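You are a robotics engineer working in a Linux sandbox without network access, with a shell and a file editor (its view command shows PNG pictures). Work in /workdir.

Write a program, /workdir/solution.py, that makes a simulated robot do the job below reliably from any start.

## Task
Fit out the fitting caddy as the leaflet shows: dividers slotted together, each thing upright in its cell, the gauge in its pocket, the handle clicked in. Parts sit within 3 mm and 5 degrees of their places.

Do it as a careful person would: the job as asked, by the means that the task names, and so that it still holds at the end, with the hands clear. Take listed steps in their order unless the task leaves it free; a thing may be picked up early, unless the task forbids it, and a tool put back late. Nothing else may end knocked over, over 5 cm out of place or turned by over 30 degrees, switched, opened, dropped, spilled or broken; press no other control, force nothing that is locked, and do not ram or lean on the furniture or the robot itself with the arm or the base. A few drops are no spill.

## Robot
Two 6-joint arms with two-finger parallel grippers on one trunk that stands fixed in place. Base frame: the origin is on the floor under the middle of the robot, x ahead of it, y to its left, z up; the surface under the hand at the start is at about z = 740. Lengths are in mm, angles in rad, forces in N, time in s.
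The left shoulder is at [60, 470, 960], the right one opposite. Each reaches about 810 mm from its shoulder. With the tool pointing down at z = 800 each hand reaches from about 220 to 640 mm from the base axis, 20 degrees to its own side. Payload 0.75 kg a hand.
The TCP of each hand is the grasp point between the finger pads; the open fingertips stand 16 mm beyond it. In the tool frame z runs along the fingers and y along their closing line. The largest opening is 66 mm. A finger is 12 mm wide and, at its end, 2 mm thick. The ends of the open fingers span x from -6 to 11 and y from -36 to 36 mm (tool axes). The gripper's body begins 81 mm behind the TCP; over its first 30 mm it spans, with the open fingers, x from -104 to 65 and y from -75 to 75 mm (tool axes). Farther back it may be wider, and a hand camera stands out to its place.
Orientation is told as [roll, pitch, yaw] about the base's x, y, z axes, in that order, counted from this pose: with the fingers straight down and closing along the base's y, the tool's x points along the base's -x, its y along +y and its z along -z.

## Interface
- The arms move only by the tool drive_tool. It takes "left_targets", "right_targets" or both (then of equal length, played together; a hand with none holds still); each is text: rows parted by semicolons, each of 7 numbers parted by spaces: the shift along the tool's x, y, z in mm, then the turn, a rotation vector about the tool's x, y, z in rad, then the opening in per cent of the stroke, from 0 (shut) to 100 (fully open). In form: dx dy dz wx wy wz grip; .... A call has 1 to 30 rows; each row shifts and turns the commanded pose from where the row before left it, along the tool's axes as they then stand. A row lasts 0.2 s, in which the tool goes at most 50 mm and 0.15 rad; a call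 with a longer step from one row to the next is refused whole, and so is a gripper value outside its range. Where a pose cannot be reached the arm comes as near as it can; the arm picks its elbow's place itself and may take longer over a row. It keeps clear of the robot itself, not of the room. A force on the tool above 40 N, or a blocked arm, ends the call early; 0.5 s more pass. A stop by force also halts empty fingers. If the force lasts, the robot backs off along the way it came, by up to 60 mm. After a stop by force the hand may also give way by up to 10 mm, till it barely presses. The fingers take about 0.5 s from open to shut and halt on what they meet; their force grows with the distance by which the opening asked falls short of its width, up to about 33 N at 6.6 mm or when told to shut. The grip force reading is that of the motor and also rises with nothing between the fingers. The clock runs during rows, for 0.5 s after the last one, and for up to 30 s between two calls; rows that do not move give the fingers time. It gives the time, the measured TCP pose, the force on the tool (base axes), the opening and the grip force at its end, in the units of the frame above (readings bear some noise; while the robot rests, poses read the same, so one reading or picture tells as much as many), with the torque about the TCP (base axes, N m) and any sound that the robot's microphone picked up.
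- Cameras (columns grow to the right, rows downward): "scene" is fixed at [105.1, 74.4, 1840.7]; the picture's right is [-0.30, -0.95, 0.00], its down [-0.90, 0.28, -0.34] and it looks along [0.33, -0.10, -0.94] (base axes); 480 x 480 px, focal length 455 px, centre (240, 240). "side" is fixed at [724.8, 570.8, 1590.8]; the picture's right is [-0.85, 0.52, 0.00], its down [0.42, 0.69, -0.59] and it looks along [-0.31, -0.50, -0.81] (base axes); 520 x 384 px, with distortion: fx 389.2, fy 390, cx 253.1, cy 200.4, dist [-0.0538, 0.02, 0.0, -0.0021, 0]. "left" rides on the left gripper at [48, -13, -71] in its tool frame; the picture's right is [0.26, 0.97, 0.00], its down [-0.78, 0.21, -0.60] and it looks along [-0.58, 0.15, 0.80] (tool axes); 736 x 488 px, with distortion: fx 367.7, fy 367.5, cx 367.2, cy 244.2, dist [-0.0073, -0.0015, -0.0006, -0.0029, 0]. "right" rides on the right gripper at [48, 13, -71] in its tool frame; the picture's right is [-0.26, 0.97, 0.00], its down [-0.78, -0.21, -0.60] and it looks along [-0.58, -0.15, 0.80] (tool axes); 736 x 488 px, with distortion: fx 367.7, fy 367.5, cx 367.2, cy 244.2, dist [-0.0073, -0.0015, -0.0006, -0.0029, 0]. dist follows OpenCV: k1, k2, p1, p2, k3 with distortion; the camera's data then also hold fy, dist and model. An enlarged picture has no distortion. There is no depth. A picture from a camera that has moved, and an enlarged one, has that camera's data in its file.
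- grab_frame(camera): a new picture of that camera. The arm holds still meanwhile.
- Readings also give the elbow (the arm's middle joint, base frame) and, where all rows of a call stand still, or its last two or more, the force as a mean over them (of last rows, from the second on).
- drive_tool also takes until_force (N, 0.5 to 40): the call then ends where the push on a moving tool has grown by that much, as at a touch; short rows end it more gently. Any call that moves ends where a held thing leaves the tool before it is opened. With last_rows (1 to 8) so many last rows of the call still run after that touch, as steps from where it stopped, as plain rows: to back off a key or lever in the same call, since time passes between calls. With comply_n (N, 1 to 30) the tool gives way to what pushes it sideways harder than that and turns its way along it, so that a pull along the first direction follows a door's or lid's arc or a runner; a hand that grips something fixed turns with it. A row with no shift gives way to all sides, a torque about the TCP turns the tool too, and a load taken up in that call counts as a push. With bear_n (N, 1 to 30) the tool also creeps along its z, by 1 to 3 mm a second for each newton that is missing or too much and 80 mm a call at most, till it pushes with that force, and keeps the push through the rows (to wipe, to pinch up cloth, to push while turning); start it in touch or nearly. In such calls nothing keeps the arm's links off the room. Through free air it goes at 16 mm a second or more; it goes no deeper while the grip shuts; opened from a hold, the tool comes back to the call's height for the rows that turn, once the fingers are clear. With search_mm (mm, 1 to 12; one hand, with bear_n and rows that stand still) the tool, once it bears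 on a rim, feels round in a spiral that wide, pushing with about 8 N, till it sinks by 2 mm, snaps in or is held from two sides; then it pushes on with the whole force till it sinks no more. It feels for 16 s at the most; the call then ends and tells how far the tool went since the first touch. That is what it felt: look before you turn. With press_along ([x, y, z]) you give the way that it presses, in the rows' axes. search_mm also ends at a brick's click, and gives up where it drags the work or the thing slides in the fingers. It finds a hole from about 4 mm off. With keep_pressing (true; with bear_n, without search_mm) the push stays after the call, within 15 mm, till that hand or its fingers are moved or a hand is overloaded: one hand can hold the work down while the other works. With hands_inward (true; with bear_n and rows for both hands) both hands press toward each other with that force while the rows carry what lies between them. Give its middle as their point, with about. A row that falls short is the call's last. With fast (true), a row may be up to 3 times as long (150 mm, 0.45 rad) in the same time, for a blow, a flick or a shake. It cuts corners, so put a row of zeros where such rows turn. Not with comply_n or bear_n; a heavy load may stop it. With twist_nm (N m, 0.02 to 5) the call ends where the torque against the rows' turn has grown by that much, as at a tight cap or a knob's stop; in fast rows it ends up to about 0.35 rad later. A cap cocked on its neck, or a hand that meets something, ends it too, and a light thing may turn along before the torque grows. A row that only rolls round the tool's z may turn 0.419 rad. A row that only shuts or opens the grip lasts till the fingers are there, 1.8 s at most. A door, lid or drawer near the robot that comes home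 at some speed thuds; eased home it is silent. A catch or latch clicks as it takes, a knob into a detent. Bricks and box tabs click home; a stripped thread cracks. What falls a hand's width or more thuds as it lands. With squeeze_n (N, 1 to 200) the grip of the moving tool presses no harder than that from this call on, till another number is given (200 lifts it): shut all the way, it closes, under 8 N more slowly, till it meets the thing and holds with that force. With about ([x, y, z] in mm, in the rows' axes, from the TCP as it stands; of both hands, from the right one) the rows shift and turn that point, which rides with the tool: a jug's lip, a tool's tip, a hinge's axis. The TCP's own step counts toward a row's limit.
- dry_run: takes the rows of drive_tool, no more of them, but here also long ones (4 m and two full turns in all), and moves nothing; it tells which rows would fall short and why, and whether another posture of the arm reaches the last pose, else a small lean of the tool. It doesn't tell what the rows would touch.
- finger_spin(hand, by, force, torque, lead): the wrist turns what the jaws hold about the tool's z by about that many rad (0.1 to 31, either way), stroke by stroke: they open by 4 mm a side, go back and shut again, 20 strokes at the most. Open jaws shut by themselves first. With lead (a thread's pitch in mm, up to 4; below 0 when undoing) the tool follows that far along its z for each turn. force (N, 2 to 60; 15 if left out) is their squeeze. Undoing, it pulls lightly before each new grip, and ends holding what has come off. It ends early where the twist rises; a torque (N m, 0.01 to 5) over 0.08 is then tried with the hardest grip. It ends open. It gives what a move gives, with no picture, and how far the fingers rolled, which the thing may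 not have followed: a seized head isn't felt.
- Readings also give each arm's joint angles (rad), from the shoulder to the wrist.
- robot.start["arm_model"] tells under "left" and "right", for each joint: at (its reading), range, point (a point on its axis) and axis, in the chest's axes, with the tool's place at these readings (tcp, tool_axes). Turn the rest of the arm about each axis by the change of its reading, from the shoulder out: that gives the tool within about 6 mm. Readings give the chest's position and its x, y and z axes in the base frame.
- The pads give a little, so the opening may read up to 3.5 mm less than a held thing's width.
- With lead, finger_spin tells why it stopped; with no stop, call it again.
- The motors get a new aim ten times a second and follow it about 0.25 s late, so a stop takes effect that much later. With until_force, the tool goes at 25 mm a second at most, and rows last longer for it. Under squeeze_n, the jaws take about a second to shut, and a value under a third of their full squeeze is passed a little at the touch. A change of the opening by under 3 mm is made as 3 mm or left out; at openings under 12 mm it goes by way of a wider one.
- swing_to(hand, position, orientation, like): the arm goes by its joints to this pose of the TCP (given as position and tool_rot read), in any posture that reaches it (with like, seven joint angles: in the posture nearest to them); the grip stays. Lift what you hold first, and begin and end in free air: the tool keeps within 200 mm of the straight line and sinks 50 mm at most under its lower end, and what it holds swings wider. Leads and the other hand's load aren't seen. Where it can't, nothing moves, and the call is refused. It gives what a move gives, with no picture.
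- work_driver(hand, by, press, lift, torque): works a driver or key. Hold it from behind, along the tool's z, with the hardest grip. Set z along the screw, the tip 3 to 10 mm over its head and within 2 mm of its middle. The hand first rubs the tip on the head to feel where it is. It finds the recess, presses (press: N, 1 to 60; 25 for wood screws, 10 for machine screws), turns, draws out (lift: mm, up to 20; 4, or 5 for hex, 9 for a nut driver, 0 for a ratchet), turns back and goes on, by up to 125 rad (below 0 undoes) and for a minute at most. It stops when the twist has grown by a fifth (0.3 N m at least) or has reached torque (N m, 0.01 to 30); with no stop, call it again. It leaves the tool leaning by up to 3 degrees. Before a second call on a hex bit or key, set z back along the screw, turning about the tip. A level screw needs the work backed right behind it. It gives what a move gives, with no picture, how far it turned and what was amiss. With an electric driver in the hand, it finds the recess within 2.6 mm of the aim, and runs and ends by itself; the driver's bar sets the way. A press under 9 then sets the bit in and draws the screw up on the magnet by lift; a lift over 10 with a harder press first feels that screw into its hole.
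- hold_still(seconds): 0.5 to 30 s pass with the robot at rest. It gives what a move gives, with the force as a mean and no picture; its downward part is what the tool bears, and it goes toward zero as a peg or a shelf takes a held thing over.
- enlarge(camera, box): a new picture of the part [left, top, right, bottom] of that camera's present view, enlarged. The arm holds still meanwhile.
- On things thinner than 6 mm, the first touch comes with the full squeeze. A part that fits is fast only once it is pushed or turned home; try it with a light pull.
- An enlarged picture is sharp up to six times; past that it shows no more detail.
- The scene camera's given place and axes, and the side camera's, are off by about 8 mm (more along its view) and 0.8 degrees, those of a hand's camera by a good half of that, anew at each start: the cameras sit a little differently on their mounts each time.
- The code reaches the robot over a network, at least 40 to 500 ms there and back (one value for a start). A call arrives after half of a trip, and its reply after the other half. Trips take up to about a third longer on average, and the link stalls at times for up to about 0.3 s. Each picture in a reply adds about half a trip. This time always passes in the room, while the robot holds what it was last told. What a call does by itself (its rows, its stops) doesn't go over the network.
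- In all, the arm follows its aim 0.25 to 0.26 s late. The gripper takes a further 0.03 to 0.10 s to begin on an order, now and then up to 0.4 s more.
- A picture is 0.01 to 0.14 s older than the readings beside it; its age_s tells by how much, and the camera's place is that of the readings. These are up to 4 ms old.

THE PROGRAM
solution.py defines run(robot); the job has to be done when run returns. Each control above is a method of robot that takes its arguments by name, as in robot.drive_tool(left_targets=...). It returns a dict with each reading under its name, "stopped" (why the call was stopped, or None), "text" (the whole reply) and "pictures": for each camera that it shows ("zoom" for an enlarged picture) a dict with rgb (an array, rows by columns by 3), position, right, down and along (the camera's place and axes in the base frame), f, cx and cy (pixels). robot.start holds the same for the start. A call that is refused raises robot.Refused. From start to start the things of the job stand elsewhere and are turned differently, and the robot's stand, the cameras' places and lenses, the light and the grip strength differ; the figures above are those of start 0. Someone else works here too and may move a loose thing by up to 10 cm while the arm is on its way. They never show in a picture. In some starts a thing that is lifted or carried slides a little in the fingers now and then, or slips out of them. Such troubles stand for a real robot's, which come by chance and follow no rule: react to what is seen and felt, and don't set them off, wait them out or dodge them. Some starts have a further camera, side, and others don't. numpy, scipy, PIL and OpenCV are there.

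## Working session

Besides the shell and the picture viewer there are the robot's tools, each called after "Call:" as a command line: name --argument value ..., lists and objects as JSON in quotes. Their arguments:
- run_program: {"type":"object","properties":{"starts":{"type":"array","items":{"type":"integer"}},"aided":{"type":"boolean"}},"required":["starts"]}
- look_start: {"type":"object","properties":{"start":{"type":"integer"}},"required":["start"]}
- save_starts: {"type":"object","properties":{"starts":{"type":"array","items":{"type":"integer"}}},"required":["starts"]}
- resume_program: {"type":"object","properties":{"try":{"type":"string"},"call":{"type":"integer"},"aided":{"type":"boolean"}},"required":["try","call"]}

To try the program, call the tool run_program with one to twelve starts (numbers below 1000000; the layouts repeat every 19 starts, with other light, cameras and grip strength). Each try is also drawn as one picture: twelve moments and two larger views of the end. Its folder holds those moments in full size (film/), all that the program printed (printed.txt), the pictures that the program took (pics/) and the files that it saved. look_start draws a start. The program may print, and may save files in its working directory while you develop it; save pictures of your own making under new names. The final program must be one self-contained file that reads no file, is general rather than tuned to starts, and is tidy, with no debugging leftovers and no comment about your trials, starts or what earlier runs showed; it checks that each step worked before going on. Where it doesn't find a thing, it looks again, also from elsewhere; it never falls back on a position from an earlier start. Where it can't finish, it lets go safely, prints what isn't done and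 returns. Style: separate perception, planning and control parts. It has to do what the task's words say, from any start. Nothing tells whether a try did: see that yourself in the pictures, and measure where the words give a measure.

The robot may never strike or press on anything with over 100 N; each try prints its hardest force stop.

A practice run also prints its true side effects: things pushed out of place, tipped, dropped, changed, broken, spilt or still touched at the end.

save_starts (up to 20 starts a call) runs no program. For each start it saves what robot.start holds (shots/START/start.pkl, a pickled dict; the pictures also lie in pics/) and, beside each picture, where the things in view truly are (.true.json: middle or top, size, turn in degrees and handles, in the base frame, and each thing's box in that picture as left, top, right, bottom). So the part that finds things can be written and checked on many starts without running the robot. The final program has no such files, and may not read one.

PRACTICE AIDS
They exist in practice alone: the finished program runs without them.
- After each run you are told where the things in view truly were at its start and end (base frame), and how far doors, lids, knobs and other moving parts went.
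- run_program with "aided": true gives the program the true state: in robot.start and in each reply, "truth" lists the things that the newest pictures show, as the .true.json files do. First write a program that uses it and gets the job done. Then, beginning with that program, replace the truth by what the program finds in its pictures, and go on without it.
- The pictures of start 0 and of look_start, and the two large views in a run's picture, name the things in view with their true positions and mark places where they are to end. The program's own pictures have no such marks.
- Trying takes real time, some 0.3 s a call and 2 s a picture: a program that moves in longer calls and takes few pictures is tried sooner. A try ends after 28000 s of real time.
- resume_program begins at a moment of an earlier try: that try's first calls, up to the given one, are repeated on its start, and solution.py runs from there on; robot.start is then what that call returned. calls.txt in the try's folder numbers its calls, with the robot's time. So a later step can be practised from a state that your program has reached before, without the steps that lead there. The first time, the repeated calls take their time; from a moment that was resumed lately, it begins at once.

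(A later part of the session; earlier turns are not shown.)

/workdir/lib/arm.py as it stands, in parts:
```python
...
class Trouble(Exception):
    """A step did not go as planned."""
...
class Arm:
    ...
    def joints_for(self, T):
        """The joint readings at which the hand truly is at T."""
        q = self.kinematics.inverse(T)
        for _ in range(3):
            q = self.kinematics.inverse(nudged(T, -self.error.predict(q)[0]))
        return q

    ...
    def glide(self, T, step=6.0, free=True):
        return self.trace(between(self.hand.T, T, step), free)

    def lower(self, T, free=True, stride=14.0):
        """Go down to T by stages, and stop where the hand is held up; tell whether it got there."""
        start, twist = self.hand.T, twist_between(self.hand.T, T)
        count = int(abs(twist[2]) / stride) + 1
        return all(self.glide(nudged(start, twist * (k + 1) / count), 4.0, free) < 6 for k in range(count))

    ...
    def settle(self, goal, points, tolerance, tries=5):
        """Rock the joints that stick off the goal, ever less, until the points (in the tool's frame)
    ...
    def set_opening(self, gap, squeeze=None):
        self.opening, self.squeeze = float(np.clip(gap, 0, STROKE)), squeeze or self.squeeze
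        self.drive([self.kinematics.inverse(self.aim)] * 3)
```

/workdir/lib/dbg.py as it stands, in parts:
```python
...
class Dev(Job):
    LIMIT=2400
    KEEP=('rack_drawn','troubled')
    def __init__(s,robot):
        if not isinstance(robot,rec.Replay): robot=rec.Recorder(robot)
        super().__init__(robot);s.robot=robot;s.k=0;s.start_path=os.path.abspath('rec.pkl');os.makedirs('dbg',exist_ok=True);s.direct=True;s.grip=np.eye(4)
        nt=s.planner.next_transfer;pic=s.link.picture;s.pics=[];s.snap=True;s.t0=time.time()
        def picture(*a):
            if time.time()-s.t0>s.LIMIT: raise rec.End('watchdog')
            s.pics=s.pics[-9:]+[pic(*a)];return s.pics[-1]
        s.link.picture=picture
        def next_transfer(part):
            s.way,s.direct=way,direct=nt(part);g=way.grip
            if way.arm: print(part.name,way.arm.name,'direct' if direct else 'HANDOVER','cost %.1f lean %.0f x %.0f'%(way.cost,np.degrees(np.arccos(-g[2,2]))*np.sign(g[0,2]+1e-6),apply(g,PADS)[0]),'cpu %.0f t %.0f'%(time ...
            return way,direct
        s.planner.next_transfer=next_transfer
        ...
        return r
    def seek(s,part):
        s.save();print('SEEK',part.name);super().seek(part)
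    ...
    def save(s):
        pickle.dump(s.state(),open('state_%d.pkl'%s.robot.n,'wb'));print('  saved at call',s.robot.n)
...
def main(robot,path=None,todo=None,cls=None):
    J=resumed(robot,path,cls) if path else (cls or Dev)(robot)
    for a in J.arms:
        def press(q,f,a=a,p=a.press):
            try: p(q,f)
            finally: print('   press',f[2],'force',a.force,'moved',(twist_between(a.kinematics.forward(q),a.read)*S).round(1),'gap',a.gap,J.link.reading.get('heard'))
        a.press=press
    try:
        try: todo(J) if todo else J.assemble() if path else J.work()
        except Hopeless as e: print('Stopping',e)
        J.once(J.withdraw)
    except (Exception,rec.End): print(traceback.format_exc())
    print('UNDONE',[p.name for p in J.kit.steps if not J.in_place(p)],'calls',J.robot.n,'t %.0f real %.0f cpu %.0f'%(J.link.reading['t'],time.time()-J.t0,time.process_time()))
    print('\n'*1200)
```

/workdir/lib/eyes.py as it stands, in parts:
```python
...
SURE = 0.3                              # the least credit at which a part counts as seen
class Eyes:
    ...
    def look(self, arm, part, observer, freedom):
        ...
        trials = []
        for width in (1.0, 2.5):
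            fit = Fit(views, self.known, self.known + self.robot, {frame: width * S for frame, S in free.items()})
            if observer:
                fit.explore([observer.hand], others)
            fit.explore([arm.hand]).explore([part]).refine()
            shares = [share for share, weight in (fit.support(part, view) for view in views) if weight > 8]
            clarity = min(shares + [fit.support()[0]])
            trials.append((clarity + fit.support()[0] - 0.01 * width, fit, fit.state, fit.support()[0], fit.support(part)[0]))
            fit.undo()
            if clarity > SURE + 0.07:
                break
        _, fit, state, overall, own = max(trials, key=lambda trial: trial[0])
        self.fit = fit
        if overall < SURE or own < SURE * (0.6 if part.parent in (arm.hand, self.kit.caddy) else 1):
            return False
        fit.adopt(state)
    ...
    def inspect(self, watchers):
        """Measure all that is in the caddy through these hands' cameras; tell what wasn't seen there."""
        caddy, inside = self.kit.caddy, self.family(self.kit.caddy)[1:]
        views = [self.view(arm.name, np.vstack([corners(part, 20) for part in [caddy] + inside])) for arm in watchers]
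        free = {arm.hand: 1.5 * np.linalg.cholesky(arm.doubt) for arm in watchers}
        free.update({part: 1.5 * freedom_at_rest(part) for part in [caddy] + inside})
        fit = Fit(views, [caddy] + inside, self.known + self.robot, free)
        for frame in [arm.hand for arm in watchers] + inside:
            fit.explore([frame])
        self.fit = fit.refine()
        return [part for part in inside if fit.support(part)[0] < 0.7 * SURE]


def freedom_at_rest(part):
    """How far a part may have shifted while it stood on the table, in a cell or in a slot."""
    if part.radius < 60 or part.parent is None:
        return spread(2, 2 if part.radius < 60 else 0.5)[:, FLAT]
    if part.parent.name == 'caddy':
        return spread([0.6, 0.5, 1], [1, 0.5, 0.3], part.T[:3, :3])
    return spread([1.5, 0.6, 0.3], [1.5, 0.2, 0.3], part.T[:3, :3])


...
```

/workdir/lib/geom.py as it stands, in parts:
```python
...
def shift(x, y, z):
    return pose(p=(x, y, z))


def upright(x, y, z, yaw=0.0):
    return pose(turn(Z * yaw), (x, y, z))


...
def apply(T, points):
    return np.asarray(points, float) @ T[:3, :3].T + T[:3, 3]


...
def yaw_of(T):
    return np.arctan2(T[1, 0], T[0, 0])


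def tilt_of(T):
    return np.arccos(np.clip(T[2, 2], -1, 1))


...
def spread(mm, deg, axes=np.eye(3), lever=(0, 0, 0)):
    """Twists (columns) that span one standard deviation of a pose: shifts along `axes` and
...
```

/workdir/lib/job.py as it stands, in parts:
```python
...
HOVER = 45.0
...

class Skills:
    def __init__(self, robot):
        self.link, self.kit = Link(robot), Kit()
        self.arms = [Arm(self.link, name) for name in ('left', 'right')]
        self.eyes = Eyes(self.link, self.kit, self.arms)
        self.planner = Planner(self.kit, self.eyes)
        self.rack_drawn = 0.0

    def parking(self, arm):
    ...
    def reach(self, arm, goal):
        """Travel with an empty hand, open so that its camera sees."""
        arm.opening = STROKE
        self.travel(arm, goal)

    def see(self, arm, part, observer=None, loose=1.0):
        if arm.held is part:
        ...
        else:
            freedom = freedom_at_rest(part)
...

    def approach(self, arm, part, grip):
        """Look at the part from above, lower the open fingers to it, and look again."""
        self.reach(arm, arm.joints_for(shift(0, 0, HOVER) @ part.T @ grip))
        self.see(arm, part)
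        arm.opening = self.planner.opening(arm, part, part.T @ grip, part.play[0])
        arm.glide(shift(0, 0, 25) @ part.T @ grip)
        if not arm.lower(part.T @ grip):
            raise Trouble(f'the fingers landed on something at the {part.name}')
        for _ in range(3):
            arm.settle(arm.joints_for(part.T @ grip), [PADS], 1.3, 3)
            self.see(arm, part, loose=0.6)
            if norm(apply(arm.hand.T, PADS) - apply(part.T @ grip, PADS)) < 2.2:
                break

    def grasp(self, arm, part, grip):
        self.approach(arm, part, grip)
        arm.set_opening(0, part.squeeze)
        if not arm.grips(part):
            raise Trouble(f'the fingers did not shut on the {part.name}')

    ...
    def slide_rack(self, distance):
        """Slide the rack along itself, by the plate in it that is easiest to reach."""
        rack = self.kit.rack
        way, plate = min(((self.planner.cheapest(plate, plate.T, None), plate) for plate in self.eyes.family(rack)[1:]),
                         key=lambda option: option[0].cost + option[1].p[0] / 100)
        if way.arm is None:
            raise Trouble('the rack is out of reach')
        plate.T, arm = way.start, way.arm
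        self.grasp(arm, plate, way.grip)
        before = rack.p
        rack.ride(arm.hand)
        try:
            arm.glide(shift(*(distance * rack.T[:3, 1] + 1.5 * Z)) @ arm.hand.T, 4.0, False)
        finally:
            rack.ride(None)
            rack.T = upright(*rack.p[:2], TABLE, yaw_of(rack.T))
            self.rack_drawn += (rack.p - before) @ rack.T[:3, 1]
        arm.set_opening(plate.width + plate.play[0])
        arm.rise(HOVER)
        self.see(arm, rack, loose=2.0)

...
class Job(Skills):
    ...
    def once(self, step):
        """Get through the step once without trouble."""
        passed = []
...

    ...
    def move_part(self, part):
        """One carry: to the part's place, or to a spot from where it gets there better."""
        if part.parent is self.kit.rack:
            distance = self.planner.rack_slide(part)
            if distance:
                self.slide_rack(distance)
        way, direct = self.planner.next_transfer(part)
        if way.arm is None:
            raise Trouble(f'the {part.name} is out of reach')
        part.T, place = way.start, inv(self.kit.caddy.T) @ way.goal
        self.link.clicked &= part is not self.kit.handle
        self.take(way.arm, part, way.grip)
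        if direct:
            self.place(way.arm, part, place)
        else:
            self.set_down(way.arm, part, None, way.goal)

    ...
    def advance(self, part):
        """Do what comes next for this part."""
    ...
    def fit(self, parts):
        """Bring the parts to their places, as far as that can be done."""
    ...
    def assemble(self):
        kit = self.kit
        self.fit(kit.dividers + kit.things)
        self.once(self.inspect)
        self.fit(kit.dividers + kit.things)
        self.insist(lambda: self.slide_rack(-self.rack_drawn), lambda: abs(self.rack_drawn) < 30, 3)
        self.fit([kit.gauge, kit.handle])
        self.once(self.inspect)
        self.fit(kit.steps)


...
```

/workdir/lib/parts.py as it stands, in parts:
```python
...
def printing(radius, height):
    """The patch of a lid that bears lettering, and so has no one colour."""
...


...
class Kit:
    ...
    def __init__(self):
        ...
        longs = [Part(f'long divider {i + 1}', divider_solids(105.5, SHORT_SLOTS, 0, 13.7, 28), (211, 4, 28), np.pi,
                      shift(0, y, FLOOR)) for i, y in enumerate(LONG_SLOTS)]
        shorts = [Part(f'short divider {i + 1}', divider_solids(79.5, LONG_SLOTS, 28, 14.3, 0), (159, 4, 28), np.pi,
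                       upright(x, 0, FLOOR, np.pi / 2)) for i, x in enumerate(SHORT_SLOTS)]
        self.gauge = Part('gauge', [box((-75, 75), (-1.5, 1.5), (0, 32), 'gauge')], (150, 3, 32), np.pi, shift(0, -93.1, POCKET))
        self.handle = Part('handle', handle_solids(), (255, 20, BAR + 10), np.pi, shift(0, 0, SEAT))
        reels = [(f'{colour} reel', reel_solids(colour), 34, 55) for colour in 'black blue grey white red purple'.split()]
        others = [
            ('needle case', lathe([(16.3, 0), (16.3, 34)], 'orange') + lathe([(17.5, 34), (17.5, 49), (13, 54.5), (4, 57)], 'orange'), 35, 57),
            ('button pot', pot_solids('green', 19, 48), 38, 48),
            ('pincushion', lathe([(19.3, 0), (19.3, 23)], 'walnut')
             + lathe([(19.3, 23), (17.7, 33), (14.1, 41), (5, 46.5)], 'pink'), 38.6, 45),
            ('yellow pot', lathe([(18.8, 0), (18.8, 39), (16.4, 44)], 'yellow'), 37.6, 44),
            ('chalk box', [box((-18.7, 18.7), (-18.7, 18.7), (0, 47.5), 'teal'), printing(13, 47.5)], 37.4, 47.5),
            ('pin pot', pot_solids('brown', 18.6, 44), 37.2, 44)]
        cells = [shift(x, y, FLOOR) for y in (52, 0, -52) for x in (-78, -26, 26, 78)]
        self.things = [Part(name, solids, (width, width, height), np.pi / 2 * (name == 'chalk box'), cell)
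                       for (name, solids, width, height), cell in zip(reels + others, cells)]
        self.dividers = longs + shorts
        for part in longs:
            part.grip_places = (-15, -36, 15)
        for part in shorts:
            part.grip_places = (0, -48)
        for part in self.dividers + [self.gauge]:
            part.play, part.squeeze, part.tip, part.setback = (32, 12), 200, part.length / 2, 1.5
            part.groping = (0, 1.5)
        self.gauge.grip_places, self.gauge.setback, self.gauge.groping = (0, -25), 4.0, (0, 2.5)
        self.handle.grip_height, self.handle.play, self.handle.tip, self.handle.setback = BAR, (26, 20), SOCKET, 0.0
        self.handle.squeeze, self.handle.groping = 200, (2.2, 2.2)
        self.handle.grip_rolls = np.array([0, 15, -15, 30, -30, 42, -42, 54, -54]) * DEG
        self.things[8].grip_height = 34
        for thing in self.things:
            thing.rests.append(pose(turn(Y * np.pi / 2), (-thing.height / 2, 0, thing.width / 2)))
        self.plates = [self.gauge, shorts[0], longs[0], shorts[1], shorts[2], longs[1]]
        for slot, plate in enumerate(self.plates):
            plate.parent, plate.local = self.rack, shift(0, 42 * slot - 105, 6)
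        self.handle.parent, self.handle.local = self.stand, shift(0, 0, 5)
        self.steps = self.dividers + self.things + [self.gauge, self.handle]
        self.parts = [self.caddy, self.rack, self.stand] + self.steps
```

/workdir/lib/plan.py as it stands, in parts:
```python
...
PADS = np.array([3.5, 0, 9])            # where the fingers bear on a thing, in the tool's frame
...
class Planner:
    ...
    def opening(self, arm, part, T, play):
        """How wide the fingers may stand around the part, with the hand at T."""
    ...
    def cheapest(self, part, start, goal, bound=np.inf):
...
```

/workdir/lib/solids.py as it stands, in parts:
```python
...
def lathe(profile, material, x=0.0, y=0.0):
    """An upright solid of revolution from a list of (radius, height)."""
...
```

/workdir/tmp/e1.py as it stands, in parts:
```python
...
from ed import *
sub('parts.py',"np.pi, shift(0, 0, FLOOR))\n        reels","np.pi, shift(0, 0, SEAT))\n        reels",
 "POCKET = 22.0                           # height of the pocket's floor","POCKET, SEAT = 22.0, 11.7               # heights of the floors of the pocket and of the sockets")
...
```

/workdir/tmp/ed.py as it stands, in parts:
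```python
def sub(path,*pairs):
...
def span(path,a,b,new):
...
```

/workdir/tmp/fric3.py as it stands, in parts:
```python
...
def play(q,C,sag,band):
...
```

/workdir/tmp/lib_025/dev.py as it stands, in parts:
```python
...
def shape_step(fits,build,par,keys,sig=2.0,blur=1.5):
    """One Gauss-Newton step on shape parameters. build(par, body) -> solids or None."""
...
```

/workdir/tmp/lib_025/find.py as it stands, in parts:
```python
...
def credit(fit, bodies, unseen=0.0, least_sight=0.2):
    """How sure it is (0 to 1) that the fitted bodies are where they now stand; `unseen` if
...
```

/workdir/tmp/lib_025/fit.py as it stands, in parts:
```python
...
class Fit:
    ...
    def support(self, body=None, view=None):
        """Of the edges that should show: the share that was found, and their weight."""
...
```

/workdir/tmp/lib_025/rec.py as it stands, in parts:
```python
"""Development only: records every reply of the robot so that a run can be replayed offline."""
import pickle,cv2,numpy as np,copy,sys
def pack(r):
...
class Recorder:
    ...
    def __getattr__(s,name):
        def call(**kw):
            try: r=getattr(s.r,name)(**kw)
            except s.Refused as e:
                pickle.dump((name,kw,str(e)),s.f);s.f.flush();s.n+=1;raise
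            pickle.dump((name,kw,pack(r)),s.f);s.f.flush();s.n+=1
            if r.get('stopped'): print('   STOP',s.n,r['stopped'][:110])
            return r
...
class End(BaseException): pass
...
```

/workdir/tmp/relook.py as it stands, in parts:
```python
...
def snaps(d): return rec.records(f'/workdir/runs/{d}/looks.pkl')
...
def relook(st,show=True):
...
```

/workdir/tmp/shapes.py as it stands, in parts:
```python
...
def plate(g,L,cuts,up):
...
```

View /workdir/tmp/b.png

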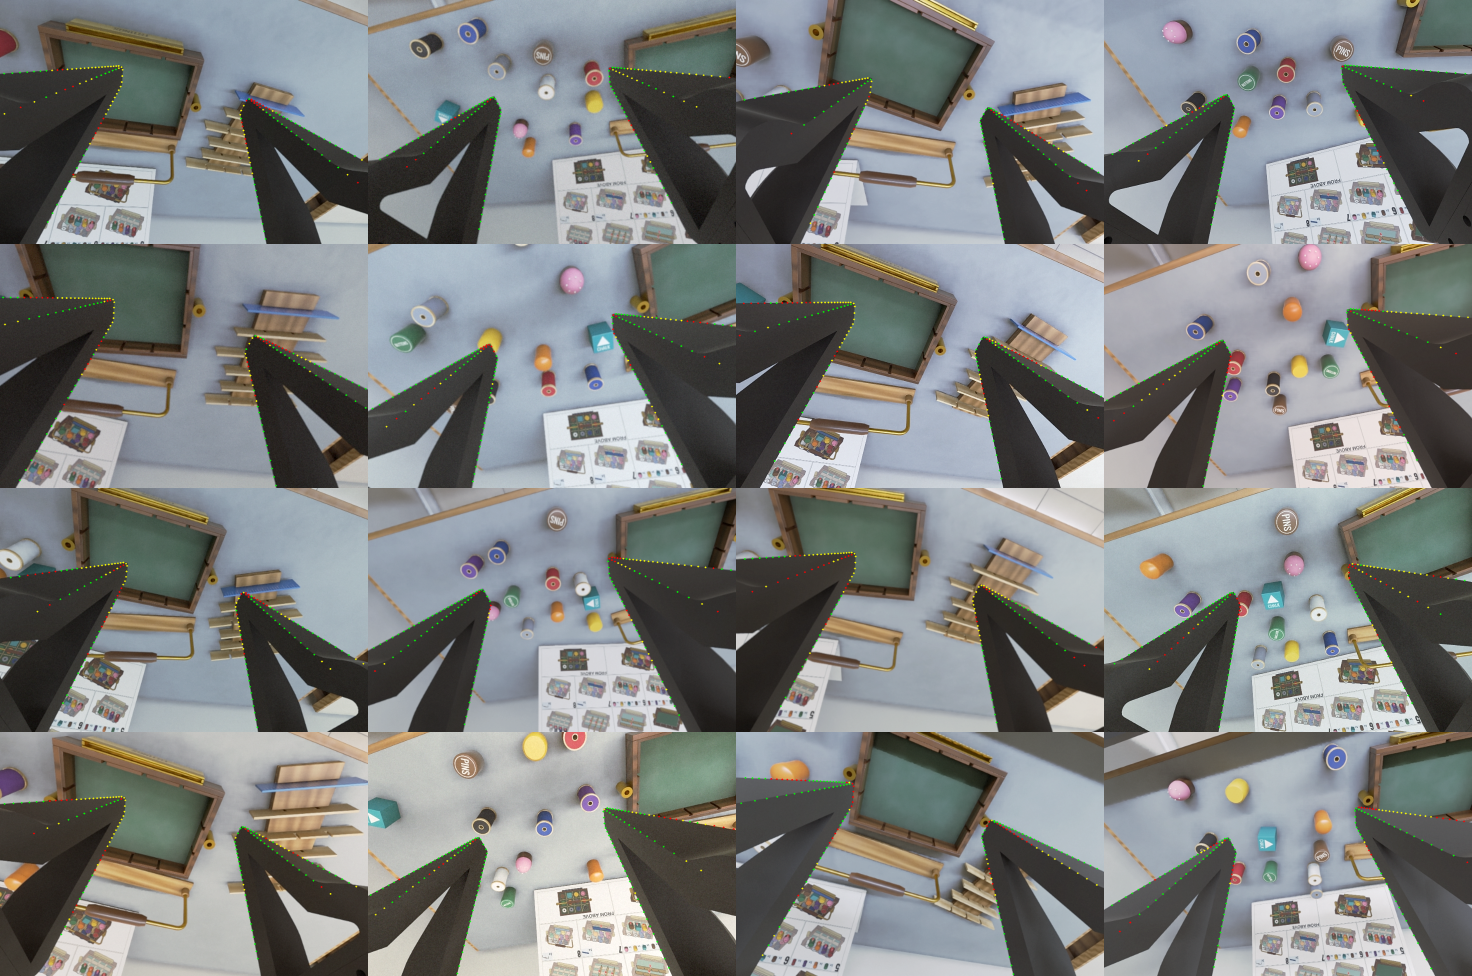

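```bash
cd /workdir; export OMP_NUM_THREADS=1; python - <<'EOF'
import sys;sys.path.insert(0,'/workdir/tmp')
from ed import *
sub('eyes.py',"spread([1.5, 0.6, 0.3], [1.5, 0.2, 0.3], part.T[:3, :3])","spread([1.5, 0.6, 0.3], [6 if part.parent.name == 'rack' else 1.5, 0.2, 0.3], part.T[:3, :3])")
sub('job.py','''class Skills:''','''def righted(T):
    """The pose that a part takes between the fingers if it only leans."""
    return upright(*T[:3, 3], yaw_of(T)) if tilt_of(T) < 0.6 else T


class Skills:''')
span('job.py','    def approach','    def grasp','''    def approach(self, arm, part, grip):
        """Look at the part from above, lower the open fingers to it, and look again."""
        def goal():
            return righted(part.T) @ grip

        self.reach(arm, arm.joints_for(shift(0, 0, HOVER) @ goal()))
        self.see(arm, part)
        arm.opening = self.planner.opening(arm, part, goal(), part.play[0])
        arm.glide(shift(0, 0, 25) @ goal())
        if not arm.lower(goal()):
            raise Trouble(f'the fingers landed on something at the {part.name}')
        for _ in range(3):
            arm.settle(arm.joints_for(goal()), [PADS], 1.3, 3)
            self.see(arm, part, loose=0.6)
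            if norm(apply(arm.hand.T, PADS) - apply(goal(), PADS)) < 2.2:
                break

''')
sub('job.py','''        arm.set_opening(0, part.squeeze)
        if not''','''        arm.set_opening(0, part.squeeze)
        part.T = righted(part.T)
        if not''',"self.planner.cheapest(plate, plate.T, None)","self.planner.cheapest(plate, righted(plate.T), None)",
'''        if part.parent is self.kit.rack:
            distance''','''        part.T = righted(part.T)
        if part.parent is self.kit.rack:
            distance''')
sub('parts.py',"        self.things[8].grip_height = 34\n","        self.things[6].grip_height, self.things[8].grip_height = 45, 34      # below their domes\n")
EOF
cat tmp/crop.py; python tmp/crop.py 027_start41 "k in (103,106,112) or (tag=='set_d153' and k>125)"
```

```text
"""crops of the part in recorded looks: RUN "filter" """
from relook import *
def crops(J,p,n=330):
    f=J.eyes.fit;out=[]
    for v in f.views:
        px=v.project(corners(p,3));c=px.mean(0);h=max(np.ptp(px,axis=0).max()/2,20);h=min(h,200);sc=n/2/h
        M=np.array([[sc,0,n/2-c[0]*sc],[0,sc,n/2-c[1]*sc]])
        raw=cv2.warpAffine((255*(v.rgb[...,::-1]/255.)**.7).astype(np.uint8),M,(n,n),flags=cv2.INTER_CUBIC);im=raw.copy()
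        for e in f.edges:
            if e.view is v and e.body is p:
                for u,k in zip(v.project(apply(p.T,e.local)),e.match(e.offsets(),1.3)[1]/e.weight):
                    cv2.circle(im,tuple(((M@[*u,1])*16).astype(int)),22,(0,255,0) if k>.45 else (0,255,255) if k>.15 else (0,0,255),-1,cv2.LINE_AA,4)
        out.append(im)
    return out
if __name__=='__main__':
    ims=[]
    for st in snaps(sys.argv[1]):
        k,name,tag=st['k'],st['args'][1],st['tag']
        if eval(sys.argv[2]):
            J=relook(st);ims+=crops(J,[p for p in J.kit.parts if p.name==name][0])
    ims+=[0*ims[0]]*(-len(ims)%5);cv2.imwrite('/workdir/tmp/a.png',np.vstack([np.hstack(ims[i:i+5]) for i in range(0,len(ims),5)]))
  #103 set_d140 2.2s sup 0.30/0.37 all 0.52/0.58 gap 33.6 sl [ 0.4 -0.  -2.8 -0.4 -0.1  0.1] [-0.8 -0.3  3.7 -0.2  0.6  0. ]
  #106 set_d153 2.3s sup 0.25/0.25 all 0.54/0.58 [ 1.9 -2.   0.   0.   0.  -0. ]
  #112 set_d153 2.2s sup 0.37/0.31 all 0.59/0.52 [-0.3 -0.5  0.   0.   0.   0. ]
  #132 set_d153 2.3s sup 0.40/0.31 all 0.52/0.50 [ 1.3 -1.1  0.   0.   0.  -0. ]
  #138 set_d153 2.4s sup 0.26/0.37 all 0.51/0.49 [0.1 1.  0.  0.  0.  0. ]
  #145 set_d153 2.5s sup 0.20/0.45 all 0.44/0.52 [ 0.  -0.4  0.   0.   0.   0.1]
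  #152 set_d153 1.3s sup 0.57/0.71 all 0.49/0.54 [ 1.2 -0.2  0.   0.   0.  -0. ]
```

View /workdir/tmp/a.png

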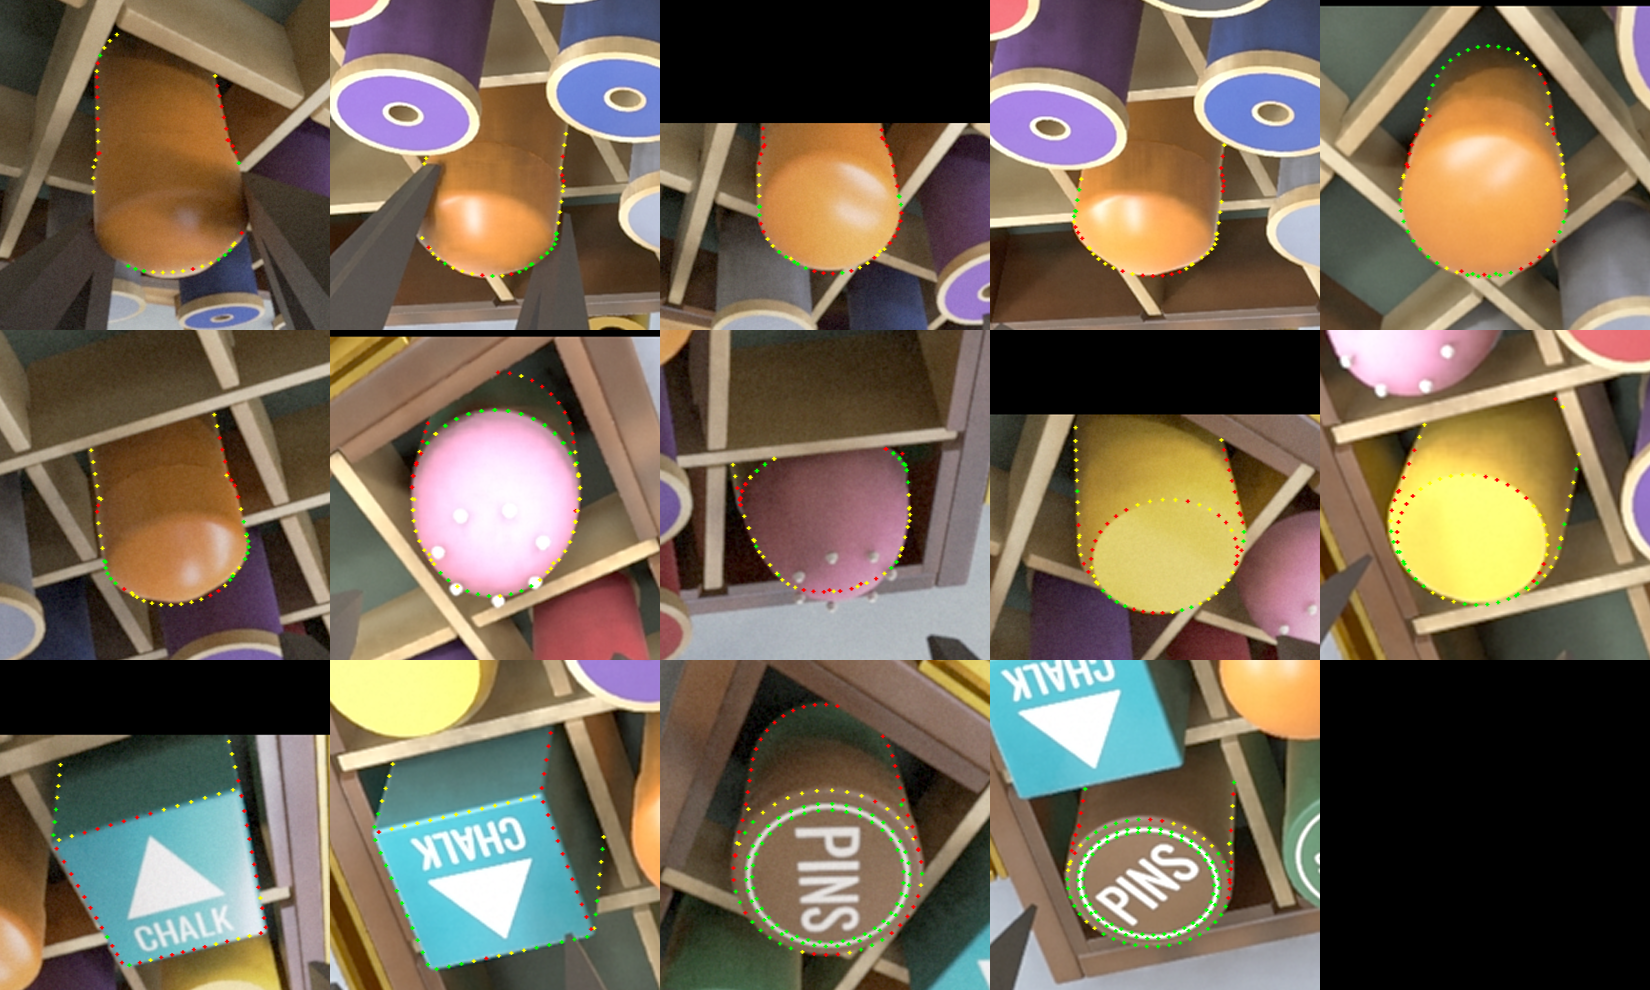

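```bash
cd /workdir; export OMP_NUM_THREADS=1; cat > tmp/shape3.py <<'EOF'
from relook import *
from dev import shape_step
name=sys.argv[1]
B={'chalk box':(dict(w=18.7,h=47.5),lambda p:[box((-p['w'],p['w']),(-p['w'],p['w']),(0,p['h']),'teal'),printing(13,p['h'])]),
 'pincushion':(dict(r=19.3,h=23,r1=17.7,r2=14.1,h3=46.5,r0=19.3),lambda p:lathe([(p['r'],0),(p['r'],p['h'])],'walnut')+lathe([(p['r0'],p['h']),(p['r1'],33),(p['r2'],41),(5,p['h3'])],'pink')),
 'yellow pot':(dict(r=18.8,h=39,r1=16.4,h1=44),lambda p:lathe([(p['r'],0),(p['r'],p['h']),(p['r1'],p['h1'])],'yellow')),
 'needle case':(dict(r=16.3,r1=17.5,h1=49,r2=13,h3=57),lambda p:lathe([(p['r'],0),(p['r'],34)],'orange')+lathe([(p['r1'],34),(p['r1'],p['h1']),(p['r2'],54.5),(4,p['h3'])],'orange'))}
par,mk=B[name];fits=[]
for st in snaps('027_start41'):
    if st['args'][1]==name:
        J=relook(st,False);f=J.eyes.fit;fits.append(f);p=[p for p in J.kit.parts if p.name==name][0]
        print(st['k'],st['tag'],'sup %.2f credit %.2f'%(f.support(p)[0],credit(f,[p])))
build=lambda p,b: mk(p) if b.name==name else None
for i in range(3): print(shape_step(fits,build,par,list(par)))
EOF
(python tmp/shape3.py 'chalk box'; python tmp/shape3.py 'yellow pot') > tmp/o1.txt 2>&1 & python tmp/shape3.py pincushion;  python tmp/shape3.py 'needle case'; wait; cat tmp/o1.txt
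```

```text
119 appro63 sup 0.63 credit 0.67
120 appro70 sup 0.68 credit 0.71
121 set_d135 sup 0.61 credit 0.60
122 set_d140 sup 0.59 credit 0.62
123 set_d145 sup 0.63 credit 0.64
124 set_d153 sup 0.61 credit 0.68
125 appro63 sup 0.72 credit 0.75
126 appro70 sup 0.67 credit 0.75
127 set_d135 sup 0.54 credit 0.50
128 set_d140 sup 0.42 credit 0.41
129 set_d145 sup 0.37 credit 0.39
130 set_d145 sup 0.37 credit 0.40
131 set_d145 sup 0.38 credit 0.41
132 set_d153 sup 0.36 credit 0.38
r=19.26(0.08) h=22.36(0.17) r1=17.74(0.12) r2=14.13(0.13) h3=46.22(0.71) r0=19.28(0.09)
r=19.22(0.08) h=22.15(0.16) r1=17.78(0.12) r2=14.18(0.13) h3=46.15(0.81) r0=19.24(0.09)
r=19.20(0.08) h=22.08(0.16) r1=17.79(0.12) r2=14.23(0.13) h3=46.24(0.86) r0=19.22(0.09)
100 appro63 sup 0.71 credit 0.72
101 appro70 sup 0.67 credit 0.72
102 set_d135 sup 0.46 credit 0.58
103 set_d140 sup 0.33 credit 0.47
104 set_d145 sup 0.36 credit 0.50
105 set_d145 sup 0.34 credit 0.49
106 set_d153 sup 0.25 credit 0.42
107 appro63 sup 0.34 credit 0.49
108 appro70 sup 0.42 credit 0.53
109 set_d135 sup 0.47 credit 0.56
110 set_d140 sup 0.39 credit 0.48
111 set_d145 sup 0.36 credit 0.46
112 set_d153 sup 0.34 credit 0.49
r=16.21(0.11) r1=17.37(0.10) h1=49.47(0.34) r2=12.92(0.23) h3=57.00(2.00)
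r=16.16(0.11) r1=17.30(0.10) h1=49.71(0.31) r2=12.80(0.24) h3=57.00(2.00)
r=16.13(0.11) r1=17.25(0.10) h1=49.85(0.29) r2=12.80(2.00) h3=57.00(2.00)
139 appro63 sup 0.84 credit 0.79
140 appro70 sup 0.74 credit 0.73
141 set_d135 sup 0.54 credit 0.51
142 set_d140 sup 0.46 credit 0.33
143 set_d145 sup 0.45 credit 0.32
144 set_d145 sup 0.45 credit 0.32
145 set_d153 sup 0.32 credit 0.34
w=18.85(0.08) h=47.52(0.28)
w=18.86(0.08) h=47.52(0.28)
w=18.87(0.08) h=47.51(0.28)
133 appro63 sup 0.70 credit 0.74
134 appro70 sup 0.75 credit 0.79
135 set_d135 sup 0.52 credit 0.59
136 set_d140 sup 0.45 credit 0.48
137 set_d145 sup 0.51 credit 0.50
138 set_d153 sup 0.31 credit 0.44
r=19.07(0.13) h=39.06(0.75) r1=16.34(0.16) h1=43.98(0.31)
r=19.17(0.12) h=39.01(0.59) r1=16.29(0.16) h1=43.97(0.31)
r=19.20(0.12) h=39.06(0.56) r1=16.26(0.16) h1=43.99(0.31)
```

```bash
cd /workdir; export OMP_NUM_THREADS=1; python - <<'EOF'
import sys;sys.path.insert(0,'/workdir/tmp')
from ed import *
sub('parts.py',"lathe([(16.3, 0), (16.3, 34)], 'orange') + lathe([(17.5, 34), (17.5, 49), (13, 54.5), (4, 57)], 'orange'), 35, 57)","lathe([(16.1, 0), (16.1, 34)], 'orange')\n             + lathe([(17.3, 34), (17.3, 49.8), (12.8, 54.5), (4, 57)], 'orange'), 35, 57)",
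"lathe([(19.3, 0), (19.3, 23)], 'walnut')","lathe([(19.2, 0), (19.2, 22.1)], 'walnut')","[(19.3, 23), (17.7, 33), (14.1, 41), (5, 46.5)], 'pink'), 38.6, 45)","[(19.2, 22.1), (17.8, 33), (14.2, 41), (5, 46.3)], 'pink'), 38.4, 45)",
"[(18.8, 0), (18.8, 39), (16.4, 44)], 'yellow'), 37.6","[(19.1, 0), (19.1, 39), (16.3, 44)], 'yellow'), 38",
"(-18.7, 18.7), (-18.7, 18.7), (0, 47.5), 'teal'), printing(13, 47.5)], 37.4","(-18.9, 18.9), (-18.9, 18.9), (0, 47.5), 'teal'), printing(13, 47.5)], 37.8")
sub('eyes.py',"fit.support()[0], fit.support(part)[0]))","fit.support()[0], presence(fit, part)))",
"[part for part in inside if fit.support(part)[0] < 0.7 * SURE]","[part for part in inside if part in self.kit.things and presence(fit, part) < 0.6 * SURE]",
"def freedom_at_rest",'''def presence(fit, part):
    """How sure it is that the part is there: by its edges, or where those are faint, by its colours too."""
    return max(fit.support(part)[0], credit(fit, [part]))


def freedom_at_rest''',"tell what wasn't seen there","tell which things are gone")
sub('job.py',"""        self.once(self.inspect)
        self.fit(kit.dividers + kit.things)""","""        self.once(self.inspect)
        self.fit(kit.things)""","        self.fit(kit.steps)","        self.fit(kit.things + [kit.gauge, kit.handle])")
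sub('rec.py',"            try: r=getattr(s.r,name)(**kw)","            t0=time.time()\n            try: r=getattr(s.r,name)(**kw);TIMES[name][0]+=1;TIMES[name][1]+=round(time.time()-t0,2)","import pickle,","import time,collections;TIMES=collections.defaultdict(lambda:[0,0])\nimport pickle,")
sub('dbg.py',"    def seek(",'''    def advance(s,part):
        s.tries=getattr(s,'tries',collections.Counter());s.tries[part]+=1
        if s.tries[part]>1: s.save()
        if s.tries[part]>5: raise rec.End('too many tries')
        try: super().advance(part)
        except Hopeless as e: raise rec.End(str(e))
    def seek(''',"    print('UNDONE'","    print({k:(n,round(t)) for k,(n,t) in rec.TIMES.items()})\n    print('UNDONE'","LIMIT=2400","LIMIT=4500","except (Exception,rec.End): print(traceback.format_exc())","except rec.End as e: print('END',e)\n    except Exception: print(traceback.format_exc())")
EOF
cat > tmp/log.sh <<'EOF'
#!/bin/bash
# short digest of runs
for d in "$@"; do echo "== $d"; grep -v '^$' /workdir/runs/$d/printed.txt | grep -v '^  #' | grep -v '^   [a-z]* [a-z]*.* \[.*\] $' | grep -v 'saved at' | sed 's/ cpu [0-9]* t / t/; s/; the commanded.*//' | cut -c1-170; done
EOF
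chmod +x tmp/log.sh; python tmp/mock.py "[1]"
```

```text
1 l0/1 RACK-65 l12/2 l0/1 l0/1 l12/2 r41/6 r28/3 r21/1 r12/0 r35/4 r21/1 r21/1 r0/1 r28/6 r21/2 r12/1 r0/1 I2 RACK64 l0/1 l36/3 Pl0 I2 rows 2715 ease 0.12 22s
```

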